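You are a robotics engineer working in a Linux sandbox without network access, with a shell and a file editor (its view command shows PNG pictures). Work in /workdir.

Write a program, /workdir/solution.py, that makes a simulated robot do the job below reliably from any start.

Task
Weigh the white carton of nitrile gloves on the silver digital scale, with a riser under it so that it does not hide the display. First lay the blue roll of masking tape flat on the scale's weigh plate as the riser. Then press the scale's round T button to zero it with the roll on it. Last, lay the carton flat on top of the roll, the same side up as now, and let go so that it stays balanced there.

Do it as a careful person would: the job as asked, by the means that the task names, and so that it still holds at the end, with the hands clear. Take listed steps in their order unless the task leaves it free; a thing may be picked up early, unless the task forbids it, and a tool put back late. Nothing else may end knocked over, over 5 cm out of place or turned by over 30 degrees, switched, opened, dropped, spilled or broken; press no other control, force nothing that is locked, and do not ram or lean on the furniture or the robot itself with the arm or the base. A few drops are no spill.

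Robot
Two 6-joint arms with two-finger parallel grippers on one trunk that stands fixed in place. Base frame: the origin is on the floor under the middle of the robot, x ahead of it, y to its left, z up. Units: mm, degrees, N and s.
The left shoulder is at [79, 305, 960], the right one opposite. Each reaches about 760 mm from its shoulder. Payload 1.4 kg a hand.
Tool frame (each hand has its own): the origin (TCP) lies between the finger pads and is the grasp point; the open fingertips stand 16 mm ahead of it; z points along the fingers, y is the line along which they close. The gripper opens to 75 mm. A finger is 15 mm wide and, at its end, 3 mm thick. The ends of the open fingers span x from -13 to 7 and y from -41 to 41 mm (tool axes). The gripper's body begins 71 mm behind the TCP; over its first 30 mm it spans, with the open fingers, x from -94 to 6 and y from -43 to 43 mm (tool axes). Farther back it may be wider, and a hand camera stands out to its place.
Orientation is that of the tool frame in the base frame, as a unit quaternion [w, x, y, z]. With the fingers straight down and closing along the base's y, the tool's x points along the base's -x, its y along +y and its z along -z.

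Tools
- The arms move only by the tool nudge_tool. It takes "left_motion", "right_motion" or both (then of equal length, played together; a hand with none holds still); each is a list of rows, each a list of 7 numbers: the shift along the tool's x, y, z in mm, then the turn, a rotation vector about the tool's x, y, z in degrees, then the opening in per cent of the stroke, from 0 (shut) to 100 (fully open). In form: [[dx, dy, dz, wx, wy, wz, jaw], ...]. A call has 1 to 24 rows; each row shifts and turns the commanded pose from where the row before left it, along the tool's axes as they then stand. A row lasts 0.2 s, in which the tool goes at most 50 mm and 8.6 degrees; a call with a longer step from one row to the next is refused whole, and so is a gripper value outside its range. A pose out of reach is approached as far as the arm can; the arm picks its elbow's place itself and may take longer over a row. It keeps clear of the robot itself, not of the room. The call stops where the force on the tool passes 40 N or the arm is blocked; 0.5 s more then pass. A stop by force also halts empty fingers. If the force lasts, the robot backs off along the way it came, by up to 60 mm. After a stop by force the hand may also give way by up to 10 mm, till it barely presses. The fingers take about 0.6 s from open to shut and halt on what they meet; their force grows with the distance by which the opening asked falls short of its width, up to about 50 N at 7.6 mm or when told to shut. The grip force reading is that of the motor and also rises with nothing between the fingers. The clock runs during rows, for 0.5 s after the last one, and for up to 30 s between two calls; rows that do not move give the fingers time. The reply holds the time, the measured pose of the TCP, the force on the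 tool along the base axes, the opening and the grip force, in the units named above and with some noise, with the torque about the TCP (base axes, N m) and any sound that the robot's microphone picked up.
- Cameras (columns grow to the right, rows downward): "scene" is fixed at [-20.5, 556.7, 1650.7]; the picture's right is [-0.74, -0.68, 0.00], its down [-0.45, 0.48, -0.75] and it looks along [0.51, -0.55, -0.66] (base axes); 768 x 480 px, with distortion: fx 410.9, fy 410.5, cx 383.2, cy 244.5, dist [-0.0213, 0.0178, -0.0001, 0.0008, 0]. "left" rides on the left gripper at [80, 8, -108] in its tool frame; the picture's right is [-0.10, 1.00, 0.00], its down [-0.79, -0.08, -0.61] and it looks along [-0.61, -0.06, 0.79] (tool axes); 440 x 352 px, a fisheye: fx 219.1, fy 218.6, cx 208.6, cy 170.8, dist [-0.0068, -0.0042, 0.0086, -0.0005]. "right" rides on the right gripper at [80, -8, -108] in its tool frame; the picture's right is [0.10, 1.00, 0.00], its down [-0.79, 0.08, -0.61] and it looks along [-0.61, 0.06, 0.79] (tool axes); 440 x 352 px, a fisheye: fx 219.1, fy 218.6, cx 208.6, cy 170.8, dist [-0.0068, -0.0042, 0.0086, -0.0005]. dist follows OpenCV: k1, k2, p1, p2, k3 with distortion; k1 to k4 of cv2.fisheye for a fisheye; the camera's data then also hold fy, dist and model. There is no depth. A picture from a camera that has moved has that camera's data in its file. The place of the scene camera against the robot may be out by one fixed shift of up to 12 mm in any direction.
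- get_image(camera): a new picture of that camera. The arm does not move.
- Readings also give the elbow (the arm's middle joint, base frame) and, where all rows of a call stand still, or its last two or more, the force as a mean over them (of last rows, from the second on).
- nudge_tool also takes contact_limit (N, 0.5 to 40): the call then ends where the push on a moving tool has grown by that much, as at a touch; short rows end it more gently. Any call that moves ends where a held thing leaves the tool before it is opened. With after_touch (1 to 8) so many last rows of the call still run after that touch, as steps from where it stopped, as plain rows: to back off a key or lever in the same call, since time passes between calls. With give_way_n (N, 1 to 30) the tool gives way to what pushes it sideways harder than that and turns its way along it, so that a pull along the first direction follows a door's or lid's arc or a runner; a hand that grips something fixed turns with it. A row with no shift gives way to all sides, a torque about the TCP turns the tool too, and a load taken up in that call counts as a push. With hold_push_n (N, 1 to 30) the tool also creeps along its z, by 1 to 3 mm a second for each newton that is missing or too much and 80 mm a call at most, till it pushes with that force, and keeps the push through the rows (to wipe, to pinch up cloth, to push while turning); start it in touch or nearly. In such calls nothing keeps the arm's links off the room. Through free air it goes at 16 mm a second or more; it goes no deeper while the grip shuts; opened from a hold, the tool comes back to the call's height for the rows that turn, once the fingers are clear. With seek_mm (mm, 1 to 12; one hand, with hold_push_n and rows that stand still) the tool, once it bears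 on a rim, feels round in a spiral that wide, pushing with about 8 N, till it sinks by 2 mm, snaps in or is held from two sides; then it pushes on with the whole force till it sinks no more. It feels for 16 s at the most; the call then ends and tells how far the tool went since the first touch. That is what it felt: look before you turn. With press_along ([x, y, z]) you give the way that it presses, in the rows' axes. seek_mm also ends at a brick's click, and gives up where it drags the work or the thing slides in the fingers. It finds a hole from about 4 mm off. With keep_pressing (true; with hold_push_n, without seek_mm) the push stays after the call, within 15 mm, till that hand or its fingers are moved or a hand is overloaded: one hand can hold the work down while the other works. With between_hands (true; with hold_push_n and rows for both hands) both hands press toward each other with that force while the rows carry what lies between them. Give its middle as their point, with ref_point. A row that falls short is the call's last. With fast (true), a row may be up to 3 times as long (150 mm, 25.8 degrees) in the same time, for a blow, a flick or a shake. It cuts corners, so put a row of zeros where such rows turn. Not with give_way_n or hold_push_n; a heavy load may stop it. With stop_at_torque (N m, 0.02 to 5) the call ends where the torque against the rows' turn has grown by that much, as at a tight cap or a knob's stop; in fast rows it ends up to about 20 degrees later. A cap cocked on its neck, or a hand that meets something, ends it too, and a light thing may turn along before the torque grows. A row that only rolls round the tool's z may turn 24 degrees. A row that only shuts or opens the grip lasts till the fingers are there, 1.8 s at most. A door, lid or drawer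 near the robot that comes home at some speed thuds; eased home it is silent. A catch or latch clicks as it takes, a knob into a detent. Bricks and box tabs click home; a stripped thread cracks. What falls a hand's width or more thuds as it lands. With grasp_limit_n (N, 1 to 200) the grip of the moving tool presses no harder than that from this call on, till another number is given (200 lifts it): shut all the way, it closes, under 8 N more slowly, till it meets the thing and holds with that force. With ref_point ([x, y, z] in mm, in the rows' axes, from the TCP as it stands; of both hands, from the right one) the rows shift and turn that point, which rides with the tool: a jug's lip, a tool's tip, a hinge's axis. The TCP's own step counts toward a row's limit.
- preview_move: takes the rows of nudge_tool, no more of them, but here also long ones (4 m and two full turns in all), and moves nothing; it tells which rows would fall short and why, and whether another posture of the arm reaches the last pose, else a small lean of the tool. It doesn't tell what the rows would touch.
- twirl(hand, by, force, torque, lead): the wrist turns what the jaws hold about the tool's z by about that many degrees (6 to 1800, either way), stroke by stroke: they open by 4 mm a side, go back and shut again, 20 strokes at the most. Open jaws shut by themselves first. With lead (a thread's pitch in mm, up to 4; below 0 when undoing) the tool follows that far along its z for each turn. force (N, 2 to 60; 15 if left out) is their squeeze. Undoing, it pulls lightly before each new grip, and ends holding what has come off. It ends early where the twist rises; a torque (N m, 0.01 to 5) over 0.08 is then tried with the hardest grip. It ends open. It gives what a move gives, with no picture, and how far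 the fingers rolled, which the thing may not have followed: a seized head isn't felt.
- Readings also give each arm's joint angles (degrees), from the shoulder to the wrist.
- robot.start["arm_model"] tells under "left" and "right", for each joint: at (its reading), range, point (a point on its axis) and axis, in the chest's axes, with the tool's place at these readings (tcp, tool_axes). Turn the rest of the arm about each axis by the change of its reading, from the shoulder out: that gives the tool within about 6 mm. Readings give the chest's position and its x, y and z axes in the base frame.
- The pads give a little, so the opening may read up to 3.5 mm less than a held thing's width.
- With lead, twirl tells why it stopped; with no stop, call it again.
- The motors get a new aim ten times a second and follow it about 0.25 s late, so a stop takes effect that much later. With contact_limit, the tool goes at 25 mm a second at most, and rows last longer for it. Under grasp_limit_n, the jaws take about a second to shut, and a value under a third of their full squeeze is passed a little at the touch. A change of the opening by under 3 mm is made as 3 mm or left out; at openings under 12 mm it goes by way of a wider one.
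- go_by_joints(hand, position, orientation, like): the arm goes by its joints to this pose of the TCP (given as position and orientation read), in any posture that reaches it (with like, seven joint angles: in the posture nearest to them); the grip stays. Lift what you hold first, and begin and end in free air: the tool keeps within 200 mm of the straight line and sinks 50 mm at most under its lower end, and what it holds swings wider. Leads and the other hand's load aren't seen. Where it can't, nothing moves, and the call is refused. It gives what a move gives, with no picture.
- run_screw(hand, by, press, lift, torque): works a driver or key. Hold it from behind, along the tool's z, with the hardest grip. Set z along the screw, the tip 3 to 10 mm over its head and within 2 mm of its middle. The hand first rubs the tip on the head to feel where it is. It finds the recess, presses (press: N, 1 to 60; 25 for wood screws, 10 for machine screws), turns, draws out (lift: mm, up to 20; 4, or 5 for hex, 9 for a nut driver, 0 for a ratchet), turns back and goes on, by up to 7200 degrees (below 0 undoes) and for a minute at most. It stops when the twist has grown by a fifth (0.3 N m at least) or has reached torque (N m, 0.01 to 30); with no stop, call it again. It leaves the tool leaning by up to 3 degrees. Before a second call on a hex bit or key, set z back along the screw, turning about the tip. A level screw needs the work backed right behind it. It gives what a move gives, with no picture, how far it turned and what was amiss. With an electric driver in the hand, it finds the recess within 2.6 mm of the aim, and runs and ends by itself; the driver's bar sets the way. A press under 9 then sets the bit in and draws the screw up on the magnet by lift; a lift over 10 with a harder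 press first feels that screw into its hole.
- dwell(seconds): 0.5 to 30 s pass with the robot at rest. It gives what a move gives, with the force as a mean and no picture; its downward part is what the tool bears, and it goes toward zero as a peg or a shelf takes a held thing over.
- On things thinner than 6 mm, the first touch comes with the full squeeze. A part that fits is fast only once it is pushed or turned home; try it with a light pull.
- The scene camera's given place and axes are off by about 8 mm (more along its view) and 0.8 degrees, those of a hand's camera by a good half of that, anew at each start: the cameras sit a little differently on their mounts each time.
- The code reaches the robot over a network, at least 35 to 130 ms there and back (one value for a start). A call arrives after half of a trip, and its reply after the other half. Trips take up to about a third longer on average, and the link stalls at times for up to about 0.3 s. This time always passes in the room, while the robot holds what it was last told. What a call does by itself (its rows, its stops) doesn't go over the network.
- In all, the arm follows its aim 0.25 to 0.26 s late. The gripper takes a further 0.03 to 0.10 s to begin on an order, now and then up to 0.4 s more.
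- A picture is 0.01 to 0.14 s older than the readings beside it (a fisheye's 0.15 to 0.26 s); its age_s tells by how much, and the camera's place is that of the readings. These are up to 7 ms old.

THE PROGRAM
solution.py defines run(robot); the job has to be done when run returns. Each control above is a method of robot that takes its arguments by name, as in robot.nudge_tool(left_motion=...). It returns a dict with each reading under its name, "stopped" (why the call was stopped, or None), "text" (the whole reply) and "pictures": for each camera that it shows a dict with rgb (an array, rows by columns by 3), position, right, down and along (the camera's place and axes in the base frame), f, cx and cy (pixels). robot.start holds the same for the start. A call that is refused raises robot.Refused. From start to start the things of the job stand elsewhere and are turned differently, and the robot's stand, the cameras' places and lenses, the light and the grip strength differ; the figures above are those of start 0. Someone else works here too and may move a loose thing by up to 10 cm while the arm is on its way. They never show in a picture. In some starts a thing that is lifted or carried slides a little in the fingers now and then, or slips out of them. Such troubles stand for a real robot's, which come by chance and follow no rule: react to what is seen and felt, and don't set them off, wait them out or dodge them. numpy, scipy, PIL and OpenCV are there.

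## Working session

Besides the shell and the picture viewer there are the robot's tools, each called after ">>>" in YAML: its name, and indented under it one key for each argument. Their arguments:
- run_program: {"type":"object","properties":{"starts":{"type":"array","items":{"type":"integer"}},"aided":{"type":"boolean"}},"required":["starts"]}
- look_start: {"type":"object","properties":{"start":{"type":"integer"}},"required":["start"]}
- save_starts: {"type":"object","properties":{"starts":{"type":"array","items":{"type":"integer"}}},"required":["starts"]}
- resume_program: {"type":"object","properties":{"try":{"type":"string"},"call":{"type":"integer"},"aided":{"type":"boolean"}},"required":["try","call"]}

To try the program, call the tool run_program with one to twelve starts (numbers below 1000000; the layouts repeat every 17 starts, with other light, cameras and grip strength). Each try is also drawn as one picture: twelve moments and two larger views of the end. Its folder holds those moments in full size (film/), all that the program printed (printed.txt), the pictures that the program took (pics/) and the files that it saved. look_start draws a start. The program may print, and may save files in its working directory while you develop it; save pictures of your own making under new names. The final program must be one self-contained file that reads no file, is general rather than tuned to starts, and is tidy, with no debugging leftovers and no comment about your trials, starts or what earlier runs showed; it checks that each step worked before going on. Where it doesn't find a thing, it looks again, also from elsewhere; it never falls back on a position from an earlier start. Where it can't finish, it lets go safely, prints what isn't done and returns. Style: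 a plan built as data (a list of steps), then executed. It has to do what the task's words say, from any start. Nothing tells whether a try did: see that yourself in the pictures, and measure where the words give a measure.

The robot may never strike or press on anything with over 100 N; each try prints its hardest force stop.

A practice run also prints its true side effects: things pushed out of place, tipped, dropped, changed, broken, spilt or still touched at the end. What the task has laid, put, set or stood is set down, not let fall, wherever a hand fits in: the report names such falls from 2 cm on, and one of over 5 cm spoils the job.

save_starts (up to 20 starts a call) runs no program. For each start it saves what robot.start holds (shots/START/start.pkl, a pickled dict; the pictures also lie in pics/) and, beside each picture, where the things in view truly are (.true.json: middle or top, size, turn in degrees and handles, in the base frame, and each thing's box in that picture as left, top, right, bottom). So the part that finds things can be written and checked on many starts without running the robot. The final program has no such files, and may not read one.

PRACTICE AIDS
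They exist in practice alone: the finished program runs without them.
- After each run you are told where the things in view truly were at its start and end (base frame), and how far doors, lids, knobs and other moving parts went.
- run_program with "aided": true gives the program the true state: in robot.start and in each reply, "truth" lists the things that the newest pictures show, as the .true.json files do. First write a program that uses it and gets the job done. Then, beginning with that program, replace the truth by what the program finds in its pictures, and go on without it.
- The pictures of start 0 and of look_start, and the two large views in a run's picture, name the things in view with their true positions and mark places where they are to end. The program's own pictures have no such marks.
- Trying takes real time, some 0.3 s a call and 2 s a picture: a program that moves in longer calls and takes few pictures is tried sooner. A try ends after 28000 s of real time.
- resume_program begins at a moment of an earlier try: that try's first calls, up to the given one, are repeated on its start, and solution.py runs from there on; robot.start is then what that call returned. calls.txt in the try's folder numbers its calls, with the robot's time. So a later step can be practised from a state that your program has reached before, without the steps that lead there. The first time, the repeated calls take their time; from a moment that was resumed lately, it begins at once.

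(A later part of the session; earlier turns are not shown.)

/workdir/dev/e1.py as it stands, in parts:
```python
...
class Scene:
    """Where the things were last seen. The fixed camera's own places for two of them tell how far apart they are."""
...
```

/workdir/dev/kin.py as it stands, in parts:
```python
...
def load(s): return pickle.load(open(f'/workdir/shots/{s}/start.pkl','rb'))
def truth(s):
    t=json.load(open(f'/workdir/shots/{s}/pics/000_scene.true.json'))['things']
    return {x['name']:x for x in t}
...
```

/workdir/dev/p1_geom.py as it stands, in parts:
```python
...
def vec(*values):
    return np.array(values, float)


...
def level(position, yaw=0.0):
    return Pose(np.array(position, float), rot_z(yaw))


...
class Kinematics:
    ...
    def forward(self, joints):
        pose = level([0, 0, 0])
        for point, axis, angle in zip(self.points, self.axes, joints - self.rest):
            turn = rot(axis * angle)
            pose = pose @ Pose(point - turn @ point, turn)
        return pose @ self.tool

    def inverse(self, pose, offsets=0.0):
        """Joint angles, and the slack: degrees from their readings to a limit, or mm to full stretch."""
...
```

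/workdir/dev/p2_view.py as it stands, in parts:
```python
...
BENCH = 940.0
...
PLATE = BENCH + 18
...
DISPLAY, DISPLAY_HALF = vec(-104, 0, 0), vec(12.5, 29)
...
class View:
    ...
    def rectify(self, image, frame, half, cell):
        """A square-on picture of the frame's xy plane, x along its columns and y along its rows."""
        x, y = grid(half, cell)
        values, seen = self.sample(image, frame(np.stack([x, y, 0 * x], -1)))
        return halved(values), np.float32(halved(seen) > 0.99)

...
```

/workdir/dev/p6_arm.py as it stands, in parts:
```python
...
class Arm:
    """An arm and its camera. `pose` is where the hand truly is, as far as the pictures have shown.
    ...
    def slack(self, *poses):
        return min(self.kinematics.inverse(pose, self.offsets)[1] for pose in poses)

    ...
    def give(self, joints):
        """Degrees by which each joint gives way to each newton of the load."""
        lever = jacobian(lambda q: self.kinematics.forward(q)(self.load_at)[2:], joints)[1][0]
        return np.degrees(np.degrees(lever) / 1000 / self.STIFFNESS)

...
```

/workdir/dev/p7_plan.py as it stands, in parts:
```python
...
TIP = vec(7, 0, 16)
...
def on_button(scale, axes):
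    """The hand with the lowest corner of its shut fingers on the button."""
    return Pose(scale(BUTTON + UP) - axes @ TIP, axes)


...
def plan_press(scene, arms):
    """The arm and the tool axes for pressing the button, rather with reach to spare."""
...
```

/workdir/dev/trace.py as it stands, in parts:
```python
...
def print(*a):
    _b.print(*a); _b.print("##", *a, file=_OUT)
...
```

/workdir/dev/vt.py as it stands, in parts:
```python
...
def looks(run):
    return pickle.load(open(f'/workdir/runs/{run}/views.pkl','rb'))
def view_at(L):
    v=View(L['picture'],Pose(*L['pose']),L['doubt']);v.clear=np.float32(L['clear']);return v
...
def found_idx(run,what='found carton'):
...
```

>>> run_program:
  starts: [62,66,84,92,96,69,70,71,72,73,83,101]

```text
start 62: the program ran to its end; ended at 162 s after 109 calls; force stops 0; side effects: none; picture: runs/028_start62/film.png
truly, at the start (base frame, mm): masking tape middle [577.0, 254.0, 952.0], turned -157.0 degrees; digital scale pan top [588.0, -10.0, 958.0], turned -90.0 degrees; digital scale tare button middle [484.0, -65.0, 959.0], slid to -0.0 (shut 0.0, open 2.0); box of nitrile gloves middle [690.0, -270.0, 1098.0], turned -90.0 degrees; bolt middle [637.0, -299.0, 961.0], turned 78.0 degrees; digital scale middle [570.0, -10.0, 949.0], turned -90.0 degrees; parts bin middle [690.0, -270.0, 1002.0], turned -90.0 degrees
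truly, at the end (base frame, mm): masking tape middle [590.0, -13.0, 970.0], turned -178.0 degrees; digital scale pan top [588.0, -10.0, 958.0], turned -90.0 degrees; digital scale tare button middle [484.0, -65.0, 959.0], slid to -0.0 (shut 0.0, open 2.0); box of nitrile gloves middle [593.0, -11.0, 1016.0], turned -92.0 degrees; bolt middle [637.0, -299.0, 961.0], turned 78.0 degrees; parts bin middle [690.0, -270.0, 1002.0], turned -90.0 degrees
truly, parts that move: digital scale tare button slides from 0 (shut) to 2 (open) mm: -0 at the start, -0 to 2 on the way, -0 at the end
Done: the carton lies on the roll on the zeroed scale.

start 66: the program ran to its end; ended at 159 s after 110 calls; force stops 0; side effects: none; picture: runs/028_start66/film.png
truly, at the start (base frame, mm): masking tape middle [506.0, 216.0, 952.0], turned -128.0 degrees; digital scale pan top [551.0, -10.0, 958.0], turned -90.0 degrees; digital scale tare button middle [447.0, -65.0, 959.0], slid to -0.0 (shut 0.0, open 2.0); box of nitrile gloves middle [640.0, -270.0, 1098.0], turned -90.0 degrees; parts bin middle [640.0, -270.0, 1002.0], turned -90.0 degrees; digital scale middle [533.0, -10.0, 949.0], turned -90.0 degrees
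truly, at the end (base frame, mm): masking tape middle [548.0, -7.0, 970.0], turned -122.0 degrees; digital scale pan top [551.0, -10.0, 958.0], turned -90.0 degrees; digital scale tare button middle [447.0, -65.0, 959.0], slid to -0.0 (shut 0.0, open 2.0); box of nitrile gloves middle [547.0, -9.0, 1016.0], turned -87.0 degrees; parts bin middle [640.0, -270.0, 1002.0], turned -90.0 degrees
truly, parts that move: digital scale tare button slides from 0 (shut) to 2 (open) mm: -0 at the start, -0 to 2 on the way, -0 at the end
Done: the carton lies on the roll on the zeroed scale.

start 84: the program ran to its end; ended at 198 s after 138 calls; force stops 0; side effects: none; picture: runs/028_start84/film.png
truly, at the start (base frame, mm): masking tape middle [573.0, 248.0, 952.0], turned -7.0 degrees; digital scale pan top [688.0, 42.0, 958.0], turned -90.0 degrees; digital scale tare button middle [584.0, -13.0, 959.0], slid to -0.0 (shut 0.0, open 2.0); box of nitrile gloves middle [690.0, -270.0, 1098.0], turned -90.0 degrees; bolt middle [629.0, -303.0, 953.0], turned 95.0 degrees; bolt middle [637.0, -299.0, 961.0], turned 78.0 degrees; parts bin middle [690.0, -270.0, 1002.0], turned -90.0 degrees
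truly, at the end (base frame, mm): masking tape middle [676.0, 42.0, 970.0], turned -12.0 degrees; digital scale pan top [688.0, 42.0, 958.0], turned -90.0 degrees; digital scale tare button middle [584.0, -13.0, 959.0], slid to -0.0 (shut 0.0, open 2.0); box of nitrile gloves middle [683.0, 40.0, 1016.0], turned -96.0 degrees; bolt middle [629.0, -303.0, 953.0], turned 95.0 degrees; bolt middle [637.0, -299.0, 961.0], turned 78.0 degrees; parts bin middle [690.0, -270.0, 1002.0], turned -90.0 degrees
truly, parts that move: digital scale tare button slides from 0 (shut) to 2 (open) mm: -0 at the start, -0 to 0.5 on the way, -0 at the end
While trying to lay the roll on the weigh plate: the left arm was stopped (stopped in row 10 (left hand): the held thing left the tool; the commanded pose is now the measured one).
This has not worked yet: lay the roll on the weigh plate.
Done: the carton lies on the roll on the zeroed scale.

start 92: the program ran to its end; ended at 156 s after 106 calls; force stops 0; side effects: none; picture: runs/028_start92/film.png
truly, at the start (base frame, mm): masking tape middle [590.0, 191.0, 952.0], turned 9.0 degrees; digital scale pan top [526.0, -10.0, 958.0], turned -90.0 degrees; digital scale tare button middle [422.0, -65.0, 959.0], slid to -0.0 (shut 0.0, open 2.0); box of nitrile gloves middle [590.0, -270.0, 1098.0], turned -90.0 degrees; bolt middle [529.0, -303.0, 953.0], turned 95.0 degrees; bolt middle [537.0, -299.0, 961.0], turned 78.0 degrees; parts bin middle [590.0, -270.0, 1002.0], turned -90.0 degrees; digital scale middle [508.0, -10.0, 949.0], turned -90.0 degrees
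truly, at the end (base frame, mm): masking tape middle [527.0, -11.0, 970.0], turned -13.0 degrees; digital scale pan top [526.0, -10.0, 958.0], turned -90.0 degrees; digital scale tare button middle [422.0, -65.0, 959.0], slid to -0.0 (shut 0.0, open 2.0); box of nitrile gloves middle [528.0, -9.0, 1016.0], turned -91.0 degrees; bolt middle [529.0, -303.0, 953.0], turned 95.0 degrees; bolt middle [537.0, -299.0, 961.0], turned 78.0 degrees; parts bin middle [590.0, -270.0, 1002.0], turned -90.0 degrees; digital scale middle [508.0, -10.0, 949.0], turned -90.0 degrees
truly, parts that move: digital scale tare button slides from 0 (shut) to 2 (open) mm: -0 at the start, -0 to 2 on the way, -0 at the end
Done: the carton lies on the roll on the zeroed scale.

start 96: the program ran to its end; ended at 172 s after 114 calls; force stops 0; side effects: none; picture: runs/028_start96/film.png
truly, at the start (base frame, mm): masking tape middle [577.0, 254.0, 952.0], turned -157.0 degrees; digital scale pan top [588.0, -10.0, 958.0], turned -90.0 degrees; digital scale tare button middle [484.0, -65.0, 959.0], slid to -0.0 (shut 0.0, open 2.0); box of nitrile gloves middle [690.0, -270.0, 1098.0], turned -90.0 degrees; digital scale middle [570.0, -10.0, 949.0], turned -90.0 degrees; parts bin middle [690.0, -270.0, 1002.0], turned -90.0 degrees
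truly, at the end (base frame, mm): masking tape middle [587.0, -9.0, 970.0], turned 179.0 degrees; digital scale pan top [588.0, -10.0, 958.0], turned -90.0 degrees; digital scale tare button middle [484.0, -65.0, 959.0], slid to -0.0 (shut 0.0, open 2.0); box of nitrile gloves middle [588.0, -8.0, 1016.0], turned -86.0 degrees; parts bin middle [690.0, -270.0, 1002.0], turned -90.0 degrees
truly, parts that move: digital scale tare button slides from 0 (shut) to 2 (open) mm: -0 at the start, -0 to 1.4 on the way, -0 at the end
Done: the carton lies on the roll on the zeroed scale.

start 69: the program ran to its end; ended at 152 s after 107 calls; force stops 0; side effects: none; picture: runs/028_start69/film.png
truly, at the start (base frame, mm): masking tape middle [487.0, 403.0, 952.0], turned -7.0 degrees; digital scale pan top [588.0, 123.0, 958.0], turned -90.0 degrees; digital scale tare button middle [484.0, 68.0, 959.0], slid to -0.0 (shut 0.0, open 2.0); box of nitrile gloves middle [590.0, -170.0, 1098.0], turned -90.0 degrees; bolt middle [497.0, -138.0, 953.0], turned -109.0 degrees; bolt middle [516.0, -141.0, 960.0], turned -96.0 degrees; bolt middle [528.0, -137.0, 953.0], turned -94.0 degrees; bolt middle [538.0, -138.0, 960.0], turned -97.0 degrees; raw timing cover middle [228.0, -684.0, 735.0], turned -93.0 degrees; bolt middle [560.0, -137.0, 953.0], turned -70.0 degrees; digital scale middle [570.0, 123.0, 949.0], turned -90.0 degrees; parts bin middle [590.0, -170.0, 1002.0], turned -90.0 degrees; bolt middle [575.0, -136.0, 956.0], turned -89.0 degrees; bolt middle [589.0, -137.0, 953.0], turned -105.0 degrees
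truly, at the end (base frame, mm): masking tape middle [587.0, 122.0, 970.0], turned -38.0 degrees; digital scale pan top [588.0, 123.0, 958.0], turned -90.0 degrees; digital scale tare button middle [484.0, 68.0, 959.0], slid to -0.0 (shut 0.0, open 2.0); box of nitrile gloves middle [586.0, 123.0, 1016.0], turned -90.0 degrees; bolt middle [497.0, -138.0, 953.0], turned -109.0 degrees; bolt middle [515.0, -141.0, 959.0], turned -96.0 degrees; bolt middle [528.0, -137.0, 953.0], turned -94.0 degrees; bolt middle [538.0, -138.0, 960.0], turned -97.0 degrees; parts bin middle [590.0, -170.0, 1002.0], turned -90.0 degrees; bolt middle [560.0, -137.0, 953.0], turned -70.0 degrees; digital scale middle [570.0, 123.0, 949.0], turned -90.0 degrees; bolt middle [575.0, -136.0, 956.0], turned -89.0 degrees; bolt middle [589.0, -137.0, 953.0], turned -105.0 degrees; bolt middle [599.0, -139.0, 959.0], turned -112.0 degrees; bolt middle [622.0, -137.0, 953.0], turned -86.0 degrees; raw timing cover middle [228.0, -684.0, 735.0], turned -93.0 degrees
truly, parts that move: digital scale tare button slides from 0 (shut) to 2 (open) mm: -0 at the start, -0 to 2 on the way, -0 at the end
Done: the carton lies on the roll on the zeroed scale.

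start 70: the program ran to its end; ended at 157 s after 110 calls; force stops 0; side effects: none; picture: runs/028_start70/film.png
truly, at the start (base frame, mm): masking tape middle [572.0, 141.0, 952.0], turned -157.0 degrees; digital scale pan top [588.0, -40.0, 958.0], turned -90.0 degrees; digital scale tare button middle [484.0, -95.0, 959.0], slid to -0.0 (shut 0.0, open 2.0); box of nitrile gloves middle [590.0, -270.0, 1098.0], turned -90.0 degrees; bolt middle [516.0, -303.0, 958.0], turned 82.0 degrees; bolt middle [529.0, -303.0, 953.0], turned 95.0 degrees; bolt middle [537.0, -299.0, 961.0], turned 78.0 degrees; bolt middle [562.0, -302.0, 953.0], turned 66.0 degrees; bolt middle [572.0, -305.0, 958.0], turned 86.0 degrees; bolt middle [592.0, -303.0, 953.0], turned 86.0 degrees; parts bin middle [590.0, -270.0, 1002.0], turned -90.0 degrees; digital scale middle [570.0, -40.0, 949.0], turned -90.0 degrees; raw timing cover middle [228.0, -784.0, 735.0], turned -93.0 degrees
truly, at the end (base frame, mm): masking tape middle [586.0, -44.0, 970.0], turned -176.0 degrees; digital scale pan top [588.0, -40.0, 958.0], turned -90.0 degrees; digital scale tare button middle [484.0, -95.0, 959.0], slid to -0.0 (shut 0.0, open 2.0); box of nitrile gloves middle [585.0, -47.0, 1016.0], turned -87.0 degrees; bolt middle [516.0, -303.0, 958.0], turned 82.0 degrees; bolt middle [529.0, -303.0, 953.0], turned 95.0 degrees; bolt middle [537.0, -299.0, 961.0], turned 78.0 degrees; bolt middle [562.0, -302.0, 953.0], turned 66.0 degrees; bolt middle [572.0, -305.0, 958.0], turned 86.0 degrees; bolt middle [592.0, -303.0, 953.0], turned 86.0 degrees; parts bin middle [590.0, -270.0, 1002.0], turned -90.0 degrees; bolt middle [606.0, -302.0, 953.0], turned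 97.0 degrees; bolt middle [621.0, -302.0, 953.0], turned 107.0 degrees; bolt middle [654.0, -303.0, 953.0], turned 79.0 degrees; bolt middle [678.0, -303.0, 953.0], turned 94.0 degrees
truly, parts that move: digital scale tare button slides from 0 (shut) to 2 (open) mm: -0 at the start, -0 to 2 on the way, -0 at the end
Done: the carton lies on the roll on the zeroed scale.

start 71: the program ran to its end; ended at 140 s after 105 calls; force stops 0; side effects: none; picture: runs/028_start71/film.png
truly, at the start (base frame, mm): masking tape middle [506.0, 324.0, 952.0], turned -45.0 degrees; digital scale pan top [588.0, 131.0, 958.0], turned -90.0 degrees; digital scale tare button middle [484.0, 76.0, 959.0], slid to -0.0 (shut 0.0, open 2.0); box of nitrile gloves middle [590.0, -170.0, 1098.0], turned -90.0 degrees; bolt middle [516.0, -203.0, 958.0], turned 82.0 degrees; bolt middle [516.0, -141.0, 960.0], turned -96.0 degrees; bolt middle [528.0, -137.0, 953.0], turned -94.0 degrees; bolt middle [538.0, -138.0, 960.0], turned -97.0 degrees; raw timing cover middle [228.0, -684.0, 735.0], turned -93.0 degrees; bolt middle [560.0, -137.0, 953.0], turned -70.0 degrees; digital scale middle [570.0, 131.0, 949.0], turned -90.0 degrees; parts bin middle [590.0, -170.0, 1002.0], turned -90.0 degrees; bolt middle [575.0, -136.0, 956.0], turned -89.0 degrees; bolt middle [589.0, -137.0, 953.0], turned -105.0 degrees; bolt middle [599.0, -139.0, 959.0], turned -112.0 degrees
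truly, at the end (base frame, mm): masking tape middle [586.0, 130.0, 970.0], turned -67.0 degrees; digital scale pan top [588.0, 131.0, 958.0], turned -90.0 degrees; digital scale tare button middle [484.0, 76.0, 959.0], slid to -0.0 (shut 0.0, open 2.0); box of nitrile gloves middle [588.0, 130.0, 1016.0], turned -90.0 degrees; bolt middle [516.0, -203.0, 958.0], turned 82.0 degrees; bolt middle [515.0, -141.0, 959.0], turned -96.0 degrees; bolt middle [528.0, -137.0, 953.0], turned -94.0 degrees; bolt middle [538.0, -138.0, 960.0], turned -97.0 degrees; parts bin middle [590.0, -170.0, 1002.0], turned -90.0 degrees; bolt middle [560.0, -137.0, 953.0], turned -70.0 degrees; digital scale middle [570.0, 131.0, 949.0], turned -90.0 degrees; bolt middle [575.0, -136.0, 956.0], turned -89.0 degrees; bolt middle [589.0, -137.0, 953.0], turned -105.0 degrees; bolt middle [599.0, -139.0, 959.0], turned -111.0 degrees; bolt middle [622.0, -137.0, 953.0], turned -86.0 degrees; raw timing cover middle [228.0, -684.0, 735.0], turned -93.0 degrees
truly, parts that move: digital scale tare button slides from 0 (shut) to 2 (open) mm: -0 at the start, -0 to 2 on the way, -0 at the end
Done: the carton lies on the roll on the zeroed scale.

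start 72: the program ran to its end; ended at 148 s after 103 calls; force stops 0; side effects: none; picture: runs/028_start72/film.png
truly, at the start (base frame, mm): masking tape middle [608.0, 220.0, 952.0], turned 80.0 degrees; digital scale pan top [538.0, -18.0, 958.0], turned -90.0 degrees; digital scale tare button middle [434.0, -73.0, 959.0], slid to -0.0 (shut 0.0, open 2.0); box of nitrile gloves middle [540.0, -320.0, 1098.0], turned -90.0 degrees; bolt middle [452.0, -353.0, 953.0], turned 75.0 degrees; bolt middle [466.0, -353.0, 958.0], turned 82.0 degrees; bolt middle [479.0, -353.0, 953.0], turned 95.0 degrees; bolt middle [487.0, -349.0, 961.0], turned 78.0 degrees; bolt middle [447.0, -288.0, 953.0], turned -109.0 degrees; bolt middle [466.0, -291.0, 960.0], turned -96.0 degrees; bolt middle [512.0, -352.0, 953.0], turned 66.0 degrees; bolt middle [478.0, -287.0, 953.0], turned -94.0 degrees; bolt middle [522.0, -355.0, 958.0], turned 86.0 degrees; bolt middle [488.0, -288.0, 960.0], turned -97.0 degrees; bolt middle [542.0, -353.0, 953.0], turned 86.0 degrees; bolt middle [510.0, -287.0, 953.0], turned -70.0 degrees
truly, at the end (base frame, mm): masking tape middle [536.0, -20.0, 970.0], turned 57.0 degrees; digital scale pan top [538.0, -18.0, 958.0], turned -90.0 degrees; digital scale tare button middle [434.0, -73.0, 959.0], slid to -0.0 (shut 0.0, open 2.0); box of nitrile gloves middle [536.0, -21.0, 1016.0], turned -89.0 degrees; bolt middle [452.0, -353.0, 953.0], turned 75.0 degrees; bolt middle [466.0, -353.0, 958.0], turned 82.0 degrees; bolt middle [479.0, -353.0, 953.0], turned 95.0 degrees; bolt middle [447.0, -288.0, 953.0], turned -109.0 degrees; bolt middle [487.0, -349.0, 961.0], turned 78.0 degrees; bolt middle [465.0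, -291.0, 959.0], turned -96.0 degrees; bolt middle [478.0, -287.0, 953.0], turned -94.0 degrees; bolt middle [512.0, -352.0, 953.0], turned 66.0 degrees; bolt middle [488.0, -288.0, 960.0], turned -97.0 degrees; bolt middle [522.0, -355.0, 958.0], turned 86.0 degrees; bolt middle [510.0, -287.0, 953.0], turned -70.0 degrees; bolt middle [542.0, -353.0, 953.0], turned 86.0 degrees
truly, parts that move: digital scale tare button slides from 0 (shut) to 2 (open) mm: -0 at the start, -0 to 2 on the way, -0 at the end
Done: the carton lies on the roll on the zeroed scale.

start 73: the program ran to its end; ended at 151 s after 109 calls; force stops 0; side effects: none; picture: runs/028_start73/film.png
truly, at the start (base frame, mm): masking tape middle [493.0, 200.0, 952.0], turned 26.0 degrees; digital scale pan top [515.0, -10.0, 958.0], turned -90.0 degrees; digital scale tare button middle [411.0, -65.0, 959.0], slid to -0.0 (shut 0.0, open 2.0); box of nitrile gloves middle [590.0, -270.0, 1098.0], turned -90.0 degrees; bolt middle [502.0, -303.0, 953.0], turned 75.0 degrees; bolt middle [497.0, -238.0, 953.0], turned -109.0 degrees; bolt middle [516.0, -241.0, 960.0], turned -96.0 degrees; bolt middle [528.0, -237.0, 953.0], turned -94.0 degrees; bolt middle [538.0, -238.0, 960.0], turned -97.0 degrees; bolt middle [560.0, -237.0, 953.0], turned -70.0 degrees; bolt middle [575.0, -236.0, 956.0], turned -89.0 degrees; parts bin middle [590.0, -270.0, 1002.0], turned -90.0 degrees; bolt middle [589.0, -237.0, 953.0], turned -105.0 degrees; bolt middle [599.0, -239.0, 959.0], turned -112.0 degrees; digital scale middle [497.0, -10.0, 949.0], turned -90.0 degrees; raw timing cover middle [228.0, -784.0, 735.0], turned -93.0 degrees
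truly, at the end (base frame, mm): masking tape middle [515.0, -7.0, 970.0], turned 8.0 degrees; digital scale pan top [515.0, -10.0, 958.0], turned -90.0 degrees; digital scale tare button middle [411.0, -65.0, 959.0], slid to -0.0 (shut 0.0, open 2.0); box of nitrile gloves middle [515.0, -6.0, 1016.0], turned -89.0 degrees; bolt middle [502.0, -303.0, 953.0], turned 75.0 degrees; bolt middle [497.0, -238.0, 953.0], turned -109.0 degrees; bolt middle [515.0, -241.0, 959.0], turned -96.0 degrees; bolt middle [528.0, -237.0, 953.0], turned -94.0 degrees; bolt middle [538.0, -238.0, 960.0], turned -97.0 degrees; bolt middle [560.0, -237.0, 953.0], turned -70.0 degrees; parts bin middle [590.0, -270.0, 1002.0], turned -90.0 degrees; bolt middle [575.0, -236.0, 956.0], turned -89.0 degrees; bolt middle [589.0, -237.0, 953.0], turned -105.0 degrees; bolt middle [599.0, -239.0, 959.0], turned -112.0 degrees; bolt middle [622.0, -237.0, 953.0], turned -86.0 degrees; bolt middle [647.0, -238.0, 953.0], turned -110.0 degrees
truly, parts that move: digital scale tare button slides from 0 (shut) to 2 (open) mm: -0 at the start, -0 to 2 on the way, -0 at the end
Done: the carton lies on the roll on the zeroed scale.

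start 83: the program ran to its end; ended at 164 s after 110 calls; force stops 0; side effects: none; picture: runs/028_start83/film.png
truly, at the start (base frame, mm): masking tape middle [506.0, 216.0, 952.0], turned -128.0 degrees; digital scale pan top [551.0, -10.0, 958.0], turned -90.0 degrees; digital scale tare button middle [447.0, -65.0, 959.0], slid to -0.0 (shut 0.0, open 2.0); box of nitrile gloves middle [640.0, -270.0, 1098.0], turned -90.0 degrees; bolt middle [547.0, -238.0, 953.0], turned -109.0 degrees; bolt middle [566.0, -241.0, 960.0], turned -96.0 degrees; bolt middle [578.0, -237.0, 953.0], turned -94.0 degrees; bolt middle [588.0, -238.0, 960.0], turned -97.0 degrees; bolt middle [610.0, -237.0, 953.0], turned -70.0 degrees; bolt middle [625.0, -236.0, 956.0], turned -89.0 degrees; bolt middle [639.0, -237.0, 953.0], turned -105.0 degrees; parts bin middle [640.0, -270.0, 1002.0], turned -90.0 degrees; digital scale middle [533.0, -10.0, 949.0], turned -90.0 degrees
truly, at the end (base frame, mm): masking tape middle [550.0, -10.0, 970.0], turned -151.0 degrees; digital scale pan top [551.0, -10.0, 958.0], turned -90.0 degrees; digital scale tare button middle [447.0, -65.0, 959.0], slid to -0.0 (shut 0.0, open 2.0); box of nitrile gloves middle [548.0, -7.0, 1016.0], turned -90.0 degrees; bolt middle [547.0, -238.0, 953.0], turned -109.0 degrees; bolt middle [565.0, -241.0, 959.0], turned -96.0 degrees; bolt middle [578.0, -237.0, 953.0], turned -94.0 degrees; bolt middle [588.0, -238.0, 960.0], turned -97.0 degrees; bolt middle [610.0, -237.0, 953.0], turned -70.0 degrees; parts bin middle [640.0, -270.0, 1002.0], turned -90.0 degrees; bolt middle [625.0, -236.0, 956.0], turned -89.0 degrees; bolt middle [639.0, -237.0, 953.0], turned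 -105.0 degrees; bolt middle [649.0, -239.0, 959.0], turned -112.0 degrees; bolt middle [672.0, -237.0, 953.0], turned -86.0 degrees; bolt middle [697.0, -238.0, 953.0], turned -110.0 degrees
truly, parts that move: digital scale tare button slides from 0 (shut) to 2 (open) mm: -0 at the start, -0 to 2 on the way, -0 at the end
Done: the carton lies on the roll on the zeroed scale.

start 101: the program ran to its end; ended at 227 s after 154 calls; force stops 0; side effects: none; picture: runs/028_start101/film.png
truly, at the start (base frame, mm): masking tape middle [573.0, 248.0, 952.0], turned -7.0 degrees; digital scale pan top [688.0, 42.0, 958.0], turned -90.0 degrees; digital scale tare button middle [584.0, -13.0, 959.0], slid to -0.0 (shut 0.0, open 2.0); box of nitrile gloves middle [690.0, -270.0, 1098.0], turned -90.0 degrees; bolt middle [602.0, -303.0, 953.0], turned 75.0 degrees; bolt middle [597.0, -238.0, 953.0], turned -109.0 degrees; bolt middle [616.0, -303.0, 958.0], turned 82.0 degrees; bolt middle [616.0, -241.0, 960.0], turned -96.0 degrees; bolt middle [629.0, -303.0, 953.0], turned 95.0 degrees; bolt middle [628.0, -237.0, 953.0], turned -94.0 degrees; bolt middle [637.0, -299.0, 961.0], turned 78.0 degrees; bolt middle [638.0, -238.0, 960.0], turned -97.0 degrees; bolt middle [662.0, -302.0, 953.0], turned 66.0 degrees; bolt middle [660.0, -237.0, 953.0], turned -70.0 degrees; bolt middle [672.0, -305.0, 958.0], turned 86.0 degrees; bolt middle [675.0, -236.0, 956.0], turned -89.0 degrees
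truly, at the end (base frame, mm): masking tape middle [690.0, 44.0, 970.0], turned 21.0 degrees; digital scale pan top [688.0, 42.0, 958.0], turned -90.0 degrees; digital scale tare button middle [584.0, -13.0, 959.0], slid to -0.0 (shut 0.0, open 2.0); box of nitrile gloves middle [694.0, 40.0, 1016.0], turned -99.0 degrees; bolt middle [602.0, -303.0, 953.0], turned 75.0 degrees; bolt middle [616.0, -303.0, 958.0], turned 82.0 degrees; bolt middle [629.0, -303.0, 953.0], turned 95.0 degrees; bolt middle [597.0, -238.0, 953.0], turned -109.0 degrees; bolt middle [637.0, -299.0, 961.0], turned 78.0 degrees; bolt middle [615.0, -241.0, 959.0], turned -96.0 degrees; bolt middle [628.0, -237.0, 953.0], turned -95.0 degrees; bolt middle [662.0, -302.0, 953.0], turned 66.0 degrees; bolt middle [638.0, -238.0, 960.0], turned -97.0 degrees; bolt middle [672.0, -305.0, 958.0], turned 86.0 degrees; bolt middle [660.0, -237.0, 953.0], turned -70.0 degrees; bolt middle [692.0, -303.0, 953.0], turned 86.0 degrees
truly, parts that move: digital scale tare button slides from 0 (shut) to 2 (open) mm: -0 at the start, -0 to 0.7 on the way, -0 at the end
While trying to zero the scale with its T button: the roll has shifted.
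This has not worked yet: zero the scale with its T button.
Done: the carton lies on the roll on the zeroed scale.
```

```bash
cd /workdir/dev; cat ev.py | head -40; python3 ev.py 028; grep -H "width\|grip plan" ../runs/028*/trace.txt | cut -c1-170
```

```text
"""summary of notable things in traces"""
import sys,glob,re,numpy as np
for d in sorted(glob.glob(f'/workdir/runs/{sys.argv[1]}*')):
    out=[];last={};step=''
    for l in open(d+'/trace.txt'):
        n=[float(x) for x in re.findall(r'-?\d+\.?\d*',l)]
        if l.startswith('STEP'): step=l.split()[3] if len(l.split())>3 else ''
        if l.startswith('##') and 'Done' not in l and 'not worked' not in l: out.append(l[3:].strip()[16:130])
        if 'NONE' in l: out.append(l.strip().replace('found ','no ').replace(' NONE','')+'@'+step)
        m=re.match(r'\s+found (\w+) \[',l)
        if m:
            p=np.array(n[:2]);k=m[1]
            if k in last and np.linalg.norm(p-last[k])>30: out.append(f'{k} jump {(p-last[k]).round()}')
            last[k]=p
        m=re.match(r'\s+held (\w+) \[',l)
        if m:
            last.pop(m[1],None)
            if np.linalg.norm(n[3:6])>6 or np.linalg.norm(n[6:9])>4: out.append(f'{m[1]} slid {n[3:6]} {n[6:9]} q{n[9]}')
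        if 'shift' in l[:10] and (np.linalg.norm(n[:2])>3 or abs(n[3])>2) : out.append(l.strip())
        if 'grip plan' in l: out.append(re.sub(r"array|[(),']|\.(?=[ \]])",'',l.strip()[10:]).replace('  ',' '))
        if 'width' in l: out.append('w'+str([round(x) for x in n if x!=64])+l.split(']')[-1].strip())
        m=re.match(r' t(\d+) \w \[.*?\] err \[(.*?)\]',l)
        if m and 'click' not in l:
            e=np.array(m[2].split(),float)
            if np.linalg.norm(e)>12: out.append(f't{m[1]} err {e}')
        if 'SHORT' in l or 'thud' in l: out.append(l.strip()[:120])
    o=[x for i,x in enumerate(out) if i==0 or x!=out[i-1]]
    print(d.split('/')[-1],' | '.join(o))
028_start101 held w 19.1@roll | no scale@scale | roll jump [-48.  23.] | zero the scale with its T button: the roll has shifted. | no scale@roll | w[28, 29]click | right [-26. -88.  0] 10 False | carton slid [-8.3, 3.3, -0.5] [-0.1, 0.3, 3.4] q0.97
028_start62 held w 19.2@roll | w[29, 29]click | no carton@carton | right [ 14. -84.  0] 15 False
028_start66 roll slid [2.8, -2.5, 1.0] [-5.8, -5.7, 0.0] q0.86 | no scale@scale | w[29, 29]click | no carton@carton | right [14. 84. 0] -10 False | carton slid [-6.2, 2.9, -0.1] [-0.4, -0.2, -3.8] q0.98
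028_start69 w[29, 28]click | left [14. 84. 0] -20 False
028_start70 roll jump [-31.  -5.] | roll jump [ 45. -28.] | roll jump [30. 24.] | w[29, 29]click | no carton@carton | right [ 4. 84. 0] -15 False
028_start71 roll jump [-46. -27.] | w[28, 28]click | left [14. 84. 0] -20 False
028_start72 roll jump [-66.  20.] | w[28, 29]click | left [14. 84. 0] -20 False
028_start73 w[29, 28]click | left [14. 84. 0] -20 False
028_start83 roll jump [  5. -31.] | t61 err [-2.6 -2.  13.4] | no scale@scale | w[29, 29]click | left [14. 84. 0] -20 False | carton jump [42. -9.] | left [-26. 84.  0] -25 False | carton jump [-40.  11.] | carton jump [ 40. -10.] | carton jump [-41.   9.] | carton jump [40. -8.]
028_start84 t43 err [-27.7  71.    3.4] | lay the roll on the weigh plate: the left arm was stopped (stopped in row 10 (left hand): the held thing left the  | w[30, 32]click | no carton@carton | right [-26. -88.  0] 15 False | shift [-3.48 1.25 0] -0.73
028_start92 roll jump [ 24. -24.] | w[28, 29]click | no carton@carton | left [14. 84. 0] -20 False | carton jump [ 37. -20.] | carton jump [-36.  19.] | carton jump [ 37. -16.]
028_start96 no roll@roll | w[29, 29]click | no carton@carton | right [ 14. -84.  0] 10 False
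../runs/028_start101/trace.txt:   width [np.float64(28.5), np.float64(29.25)] click
../runs/028_start101/trace.txt:   grip plan ('right', array([-26., -88.,   0.]), 10, False)
../runs/028_start62/trace.txt:   width [np.float64(29.25), np.float64(29.25)] click
../runs/028_start62/trace.txt:   grip plan ('right', array([ 14., -84.,   0.]), 15, False)
../runs/028_start66/trace.txt:   width [np.float64(29.25), np.float64(29.25)] click
../runs/028_start66/trace.txt:   grip plan ('right', array([14., 84.,  0.]), -10, False)
../runs/028_start69/trace.txt:   width [np.float64(29.25), np.float64(28.5)] click
../runs/028_start69/trace.txt:   grip plan ('left', array([14., 84.,  0.]), -20, False)
../runs/028_start70/trace.txt:   width [np.float64(29.25), np.float64(29.25)] click
../runs/028_start70/trace.txt:   grip plan ('right', array([ 4., 84.,  0.]), -15, False)
../runs/028_start71/trace.txt:   width [np.float64(28.5), np.float64(28.5)] click
../runs/028_start71/trace.txt:   grip plan ('left', array([14., 84.,  0.]), -20, False)
../runs/028_start72/trace.txt:   width [np.float64(28.5), np.float64(29.25)] click
../runs/028_start72/trace.txt:   grip plan ('left', array([14., 84.,  0.]), -20, False)
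../runs/028_start73/trace.txt:   width [np.float64(29.25), np.float64(28.5)] click
../runs/028_start73/trace.txt:   grip plan ('left', array([14., 84.,  0.]), -20, False)
../runs/028_start83/trace.txt:   width [np.float64(29.25), np.float64(29.25)] click
../runs/028_start83/trace.txt:   grip plan ('left', array([14., 84.,  0.]), -20, False)
../runs/028_start83/trace.txt:   grip plan ('left', array([-26.,  84.,   0.]), -25, False)
../runs/028_start84/trace.txt:   width [np.float64(30.0), np.float64(31.5)] click
../runs/028_start84/trace.txt:   grip plan ('right', array([-26., -88.,   0.]), 15, False)
../runs/028_start92/trace.txt:   width [np.float64(28.5), np.float64(29.25)] click
../runs/028_start92/trace.txt:   grip plan ('left', array([14., 84.,  0.]), -20, False)
../runs/028_start96/trace.txt:   width [np.float64(29.25), np.float64(29.25)] click
../runs/028_start96/trace.txt:   grip plan ('right', array([ 14., -84.,   0.]), 10, False)
```

View /workdir/runs/028_start84/film.png

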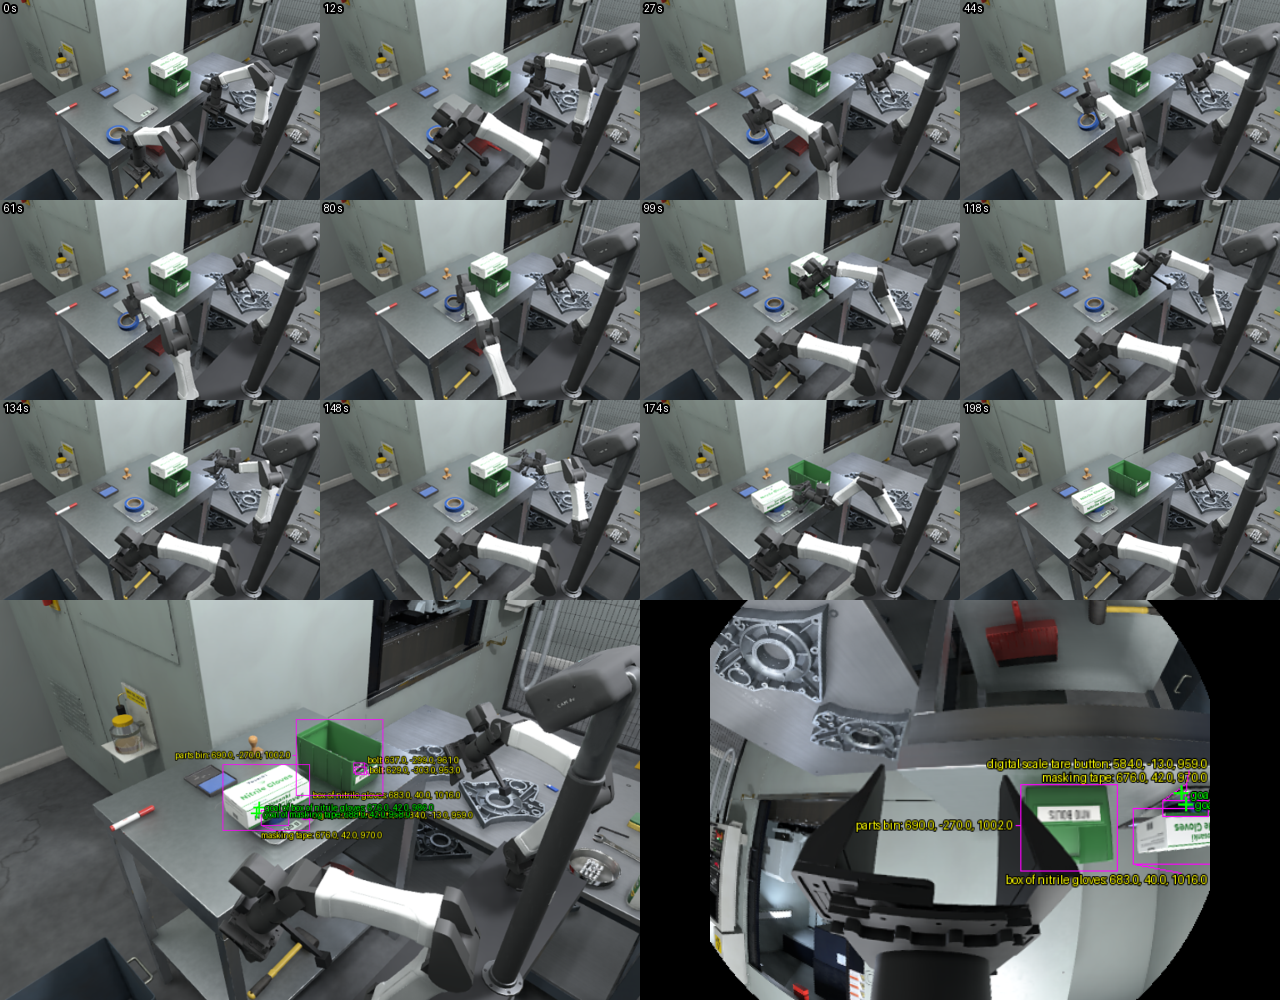

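```bash
cd /workdir/dev; ls ../runs/028_start84 | head -30; cat tv.sh; grep -n "display" trace.py; ./tv.sh 028_start84 | sed -n '/STEP zero/,/STEP lay the carton/p' | cut -c1-150
```

```text
calls.txt
film
film.png
moves.pkl
pics
printed.txt
solution.py
trace.txt
views.pkl
#!/bin/bash
grep -v "learn\|^ grip [0-9]\|fingers [lr]" /workdir/runs/$1/trace.txt | awk '/^  look/{printf "%s",$2;next}{print}' | sed 's/  */ /g'
33:    elif kind == "display": pass
STEP zero the scale with its T button real 137
 t93 l [301 397 1030] err [0.6 1.3 2.9] [0.5 -0.4 -0.5] sl38 w48.2 
 t100 r [531 -34 1050] err [-1.1 0.7 -1.3] [0.6 0.8 -0.1] sl36 w0.0 
#17 scale score 0.41
 found scale [689 50.7 975.2] [2.1 -3.6 -0.9] q0.79
 surprise 1.77
 t103 r [567 -13 1002] err [-1.5 0.1 -0.3] [0 0.2 -0] sl28 w0.0 
#18 scale score 0.4
 found scale [678.1 42.8 954.7] [1.4 1 -0.3] q0.74
 surprise 1.85
 t105 r [570 -18 991] err [-0.4 0.3 -1.3] [-0.3 0.1 0.1] sl34 w0.0 
#19 scale score 0.39
 found scale [678.8 33.5 959.4] [0.6 0.7 -0.9] q0.73
 surprise 0.87
 t106 r [570 -24 987] err [0.1 0.3 -5.4] [-0.4 0.3 -0] sl37 w0.0 
 t108 r [570 -24 987] err [-0 -0.4 -3.5] [-0.4 0.3 -0] sl37 w0.0 
 t108 r [570 -24 987] err [0.1 -0.3 -2.7] [0.1 0.5 0] sl37 w0.0 
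 t110 r [570 -24 987] err [-0.8 1.1 0.7] [0.1 -0.1 0] sl37 w0.0 
 t112 r [570 -24 966] err [4.4 0.8 12.2] [1 -1.9 0] sl47 w0.0 click
#20 t113 r [570 -24 1003] err [0 -1 1.2] [0 -0.4 -0.1] sl30 w0.0 
 t115 r [526 -47 1048] err [-0.4 -1 0.7] [0.1 0 0] sl46 w0.0 
#21 scale score 0.46
 found scale [679.3 36.8 961.7] [-0.4 -2 -1] q0.79
 surprise 1.8
 t118 r [440 -93 1092] err [0.6 -1.4 3.9] [0.3 -0.1 -0] sl16 w0.0 
#22 scale score 0.47
 found scale [671.2 43.2 952] [1.3 1.2 0.9] q0.81
 surprise 0.94
 found roll [672.9 47.8 951] [-0.2 0.8 -0] q0.86
 surprise 1.14
 offset [0.25 6.23 -2.06]
 width [np.float64(30.0), np.float64(31.5)] click
STEP lay the carton on the roll real 177
```

```bash
cd /workdir/dev; cat > d1.py <<'EOF'
from vt import *
ims=[]
for run in ('028_start84','028_start101','028_start96','028_start83'):
    Ls=looks(run);F=found_idx(run,'found scale');F=[f for f in F if f[1] is not None]
    row=[]
    for i,p in F[-6:]:
        v=view_at(Ls[i]);fr=p@level(DISPLAY)
        ch=[v.rectify(np.float32(np.asarray(Ls[i]['picture']['rgb'])[...,c]),fr,(22,70),0.5)[0] for c in range(3)]
        im=np.dstack(ch).astype('uint8');im=np.ascontiguousarray(np.transpose(im,(1,0,2))[::-1,::-1]);cv2.putText(im,f'{run[9:]} #{i}',(2,12),0,.4,(255,0,0),1);row.append(cv2.resize(im,None,fx=.75,fy=.75))
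    ims.append(np.hstack(row))
cv2.imwrite('/tmp/d1.png',np.vstack(ims)[...,::-1])
EOF
python3 d1.py
```

```text
(no output)
```

View /tmp/d1.png

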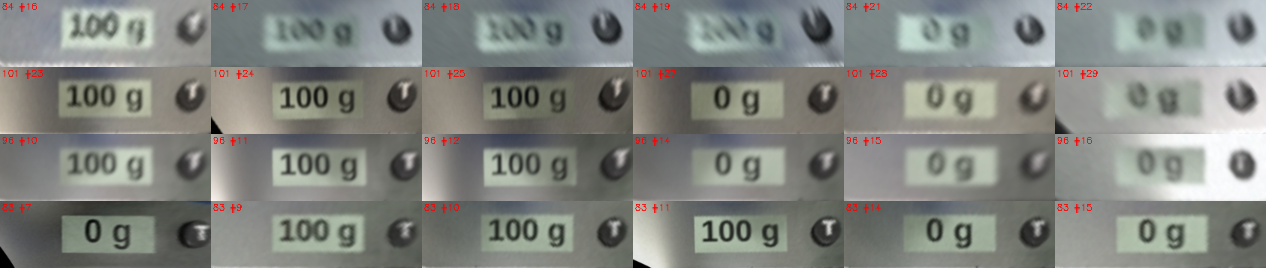

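```bash
cd /workdir/dev; cat > c1.py <<'EOF'
from vt import *
class R: pass
for s in range(17):
    r=R();r.start=load(s);arms=[Arm(r,h,dict(r.start)) for h in('left','right')]
    T=truth(s);c=vec(*T['box of nitrile gloves']['centre']);b=T['digital scale tare button']['centre']
    scale=level([b[0]+104,b[1]+55,PLATE])
    sc=Scene(level(scale.p),scale,level(c),level([c[0],c[1],BENCH+62.5]))
    arm,axes=plan_press(sc,arms);p=on_button(scale,axes);q=arm.kinematics.inverse(p)[0];arm.load_at=TIP
    d=arm.kinematics.forward(q+arm.give(q))(TIP)-arm.kinematics.forward(q)(TIP)
    fr=[(arm.kinematics.forward(q+e*arm.FRICTION)(TIP)-arm.kinematics.forward(q)(TIP))[2] for e in np.eye(6)]
    print(s,arm.hand,np.round(b),'tilt',round(np.degrees(np.arccos(-axes[2,2]))),'mm/N',d.round(2),'friction z',np.round(fr,1),'slack',round(arm.slack(p)))
EOF
python3 c1.py; grep -h "click" ../runs/02[58]*/trace.txt | grep err | cut -c1-100
```

```text
0 left [484.  15. 959.] tilt 30 mm/N [ 2.43 -1.63  5.14] friction z [ 0.  -4.9 -2.1 -0.5  0.   0. ] slack 33
1 left [484.  68. 959.] tilt 25 mm/N [ 2.09 -1.14  4.31] friction z [ 0.  -4.6 -2.  -0.4  0.   0. ] slack 28
2 right [484. -95. 959.] tilt 25 mm/N [2.18 1.05 4.17] friction z [ 0.  -4.5 -2.  -0.4  0.   0. ] slack 30
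3 left [484.  76. 959.] tilt 25 mm/N [ 2.12 -1.12  4.27] friction z [ 0.  -4.6 -2.  -0.4  0.   0. ] slack 29
4 left [434. -73. 959.] tilt 35 mm/N [ 2.42 -2.42  5.97] friction z [ 0.  -5.1 -2.3 -0.6  0.   0. ] slack 41
5 left [411. -65. 959.] tilt 30 mm/N [ 2.03 -2.12  5.09] friction z [ 0.  -4.8 -2.2 -0.5  0.   0. ] slack 34
6 left [495.  35. 959.] tilt 30 mm/N [ 2.5  -1.53  5.13] friction z [ 0.  -4.9 -2.2 -0.5  0.   0. ] slack 34
7 left [422. -65. 959.] tilt 30 mm/N [ 2.05 -2.06  5.18] friction z [ 0.  -4.9 -2.1 -0.5  0.   0. ] slack 33
8 left [399. -65. 959.] tilt 30 mm/N [ 2.02 -2.17  5.01] friction z [ 0.  -4.8 -2.2 -0.5  0.   0. ] slack 36
9 right [ 477. -115.  959.] tilt 25 mm/N [2.25 1.   4.02] friction z [ 0.  -4.3 -2.  -0.4  0.   0. ] slack 32
10 left [434. -77. 959.] tilt 35 mm/N [ 2.4  -2.42  6.01] friction z [ 0.  -5.1 -2.3 -0.6  0.   0. ] slack 41
11 right [484. -65. 959.] tilt 25 mm/N [2.08 1.15 4.32] friction z [ 0.  -4.6 -2.  -0.4  0.   0. ] slack 28
12 left [434.  17. 959.] tilt 25 mm/N [ 1.94 -1.47  4.15] friction z [ 0.  -4.5 -2.  -0.4  0.   0. ] slack 30
13 left [506.  35. 959.] tilt 30 mm/N [ 2.48 -1.47  5.23] friction z [ 0.  -5.  -2.1 -0.5  0.   0. ] slack 32
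14 right [ 572. -215.  959.] tilt 30 mm/N [2.85 0.47 5.24] friction z [ 0.  -5.  -2.1 -0.5  0.   0. ] slack 32
15 left [447. -65. 959.] tilt 35 mm/N [ 2.48 -2.34  6.02] friction z [ 0.  -5.1 -2.3 -0.6  0.   0. ] slack 41
16 right [584. -13. 959.] tilt 45 mm/N [3.52 1.93 8.3 ] friction z [ 0.  -5.7 -2.6 -0.9  0.   0. ] slack 32
 t72 l [512 37 967] err [0.7 -1 9.8] [-0.6 -0.7 -0.3] sl41 w0.0   click
 t68 l [420 -56 967] err [-0.4 -0.8 10.4] [-0.8 -0.8 -0] sl39 w0.0   click
 t95 l [401 -61 966] err [0.3 -0.3 11] [-1 -0.8 -0.1] sl39 w0.0   click
 t87 r [484 -116 967] err [1.3 1.4 13.3] [0.8 -1.4 0.1] sl33 w0.0   click
 t67 l [430 -74 964] err [2 -0.6 15.9] [-1.1 -1 0.1] sl47 w0.0   click
 t73 l [489 -55 966] err [2.7 -1.7 13.4] [-1 -1.5 -0] sl46 w0.0   click
 t63 l [421 13 966] err [-0.6 0.4 11.7] [-0.6 -0.8 -0.2] sl37 w0.0   click
 t71 l [502 37 967] err [0.9 -0.9 10.8] [-0.6 -1 -0.1] sl37 w0.0   click
 t116 r [560 -225 967] err [2 0.4 12.2] [0.3 -1.5 -0.1] sl40 w0.0   click
 t71 l [464 -51 967] err [1.8 -0.3 11] [-1 -1.2 -0.1] sl40 w0.0   click
 t77 l [570 -2 966] err [4.7 -2.7 11.2] [-1.1 -1.9 0.1] sl35 w0.0   click
 t174 l [571 -2 966] err [3.9 -3 12.4] [-1.3 -2 0] sl34 w0.0   click
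 t114 l [501 16 967] err [0.2 0.3 12.7] [-0.7 -1.2 0.2] sl31 w0.0   click
 t127 l [572 -4 966] err [4.7 -2.1 10.8] [-1 -1.6 -0.1] sl33 w0.0   click
 t68 l [490 -54 966] err [2.7 -1.7 12] [-0.9 -1 0] sl46 w0.0   click
 t72 l [462 -52 966] err [2 -0.6 12.3] [-1.1 -1.3 0.1] sl41 w0.0   click
 t72 l [477 67 967] err [-2 -1.8 11.4] [-0.2 -0.7 -0.2] sl34 w0.0   click
 t80 r [488 -97 967] err [-0.1 1.2 8.6] [0.6 -1.3 0.1] sl32 w0.0   click
 t64 l [473 80 967] err [0.1 0.6 10.1] [-0.6 -1 0.1] sl36 w0.0   click
 t66 l [426 -69 965] err [-0.9 0 12] [-0.7 -0.6 -0.1] sl48 w0.0   click
 t70 l [406 -62 966] err [-0.2 -0.5 12.6] [-1.1 -1 -0] sl41 w0.0   click
 t75 l [462 -50 966] err [-0.1 0.4 11.6] [-0.7 -0.8 -0] sl41 w0.0   click
 t112 r [570 -24 966] err [4.4 0.8 12.2] [1 -1.9 0] sl47 w0.0   click
 t70 l [418 -55 965] err [-0.9 -1.8 10.8] [-1.1 -0.9 -0.1] sl40 w0.0   click
 t75 l [490 -54 967] err [2.9 -0.8 12.2] [-1 -1.3 0.1] sl46 w0.0   click
```

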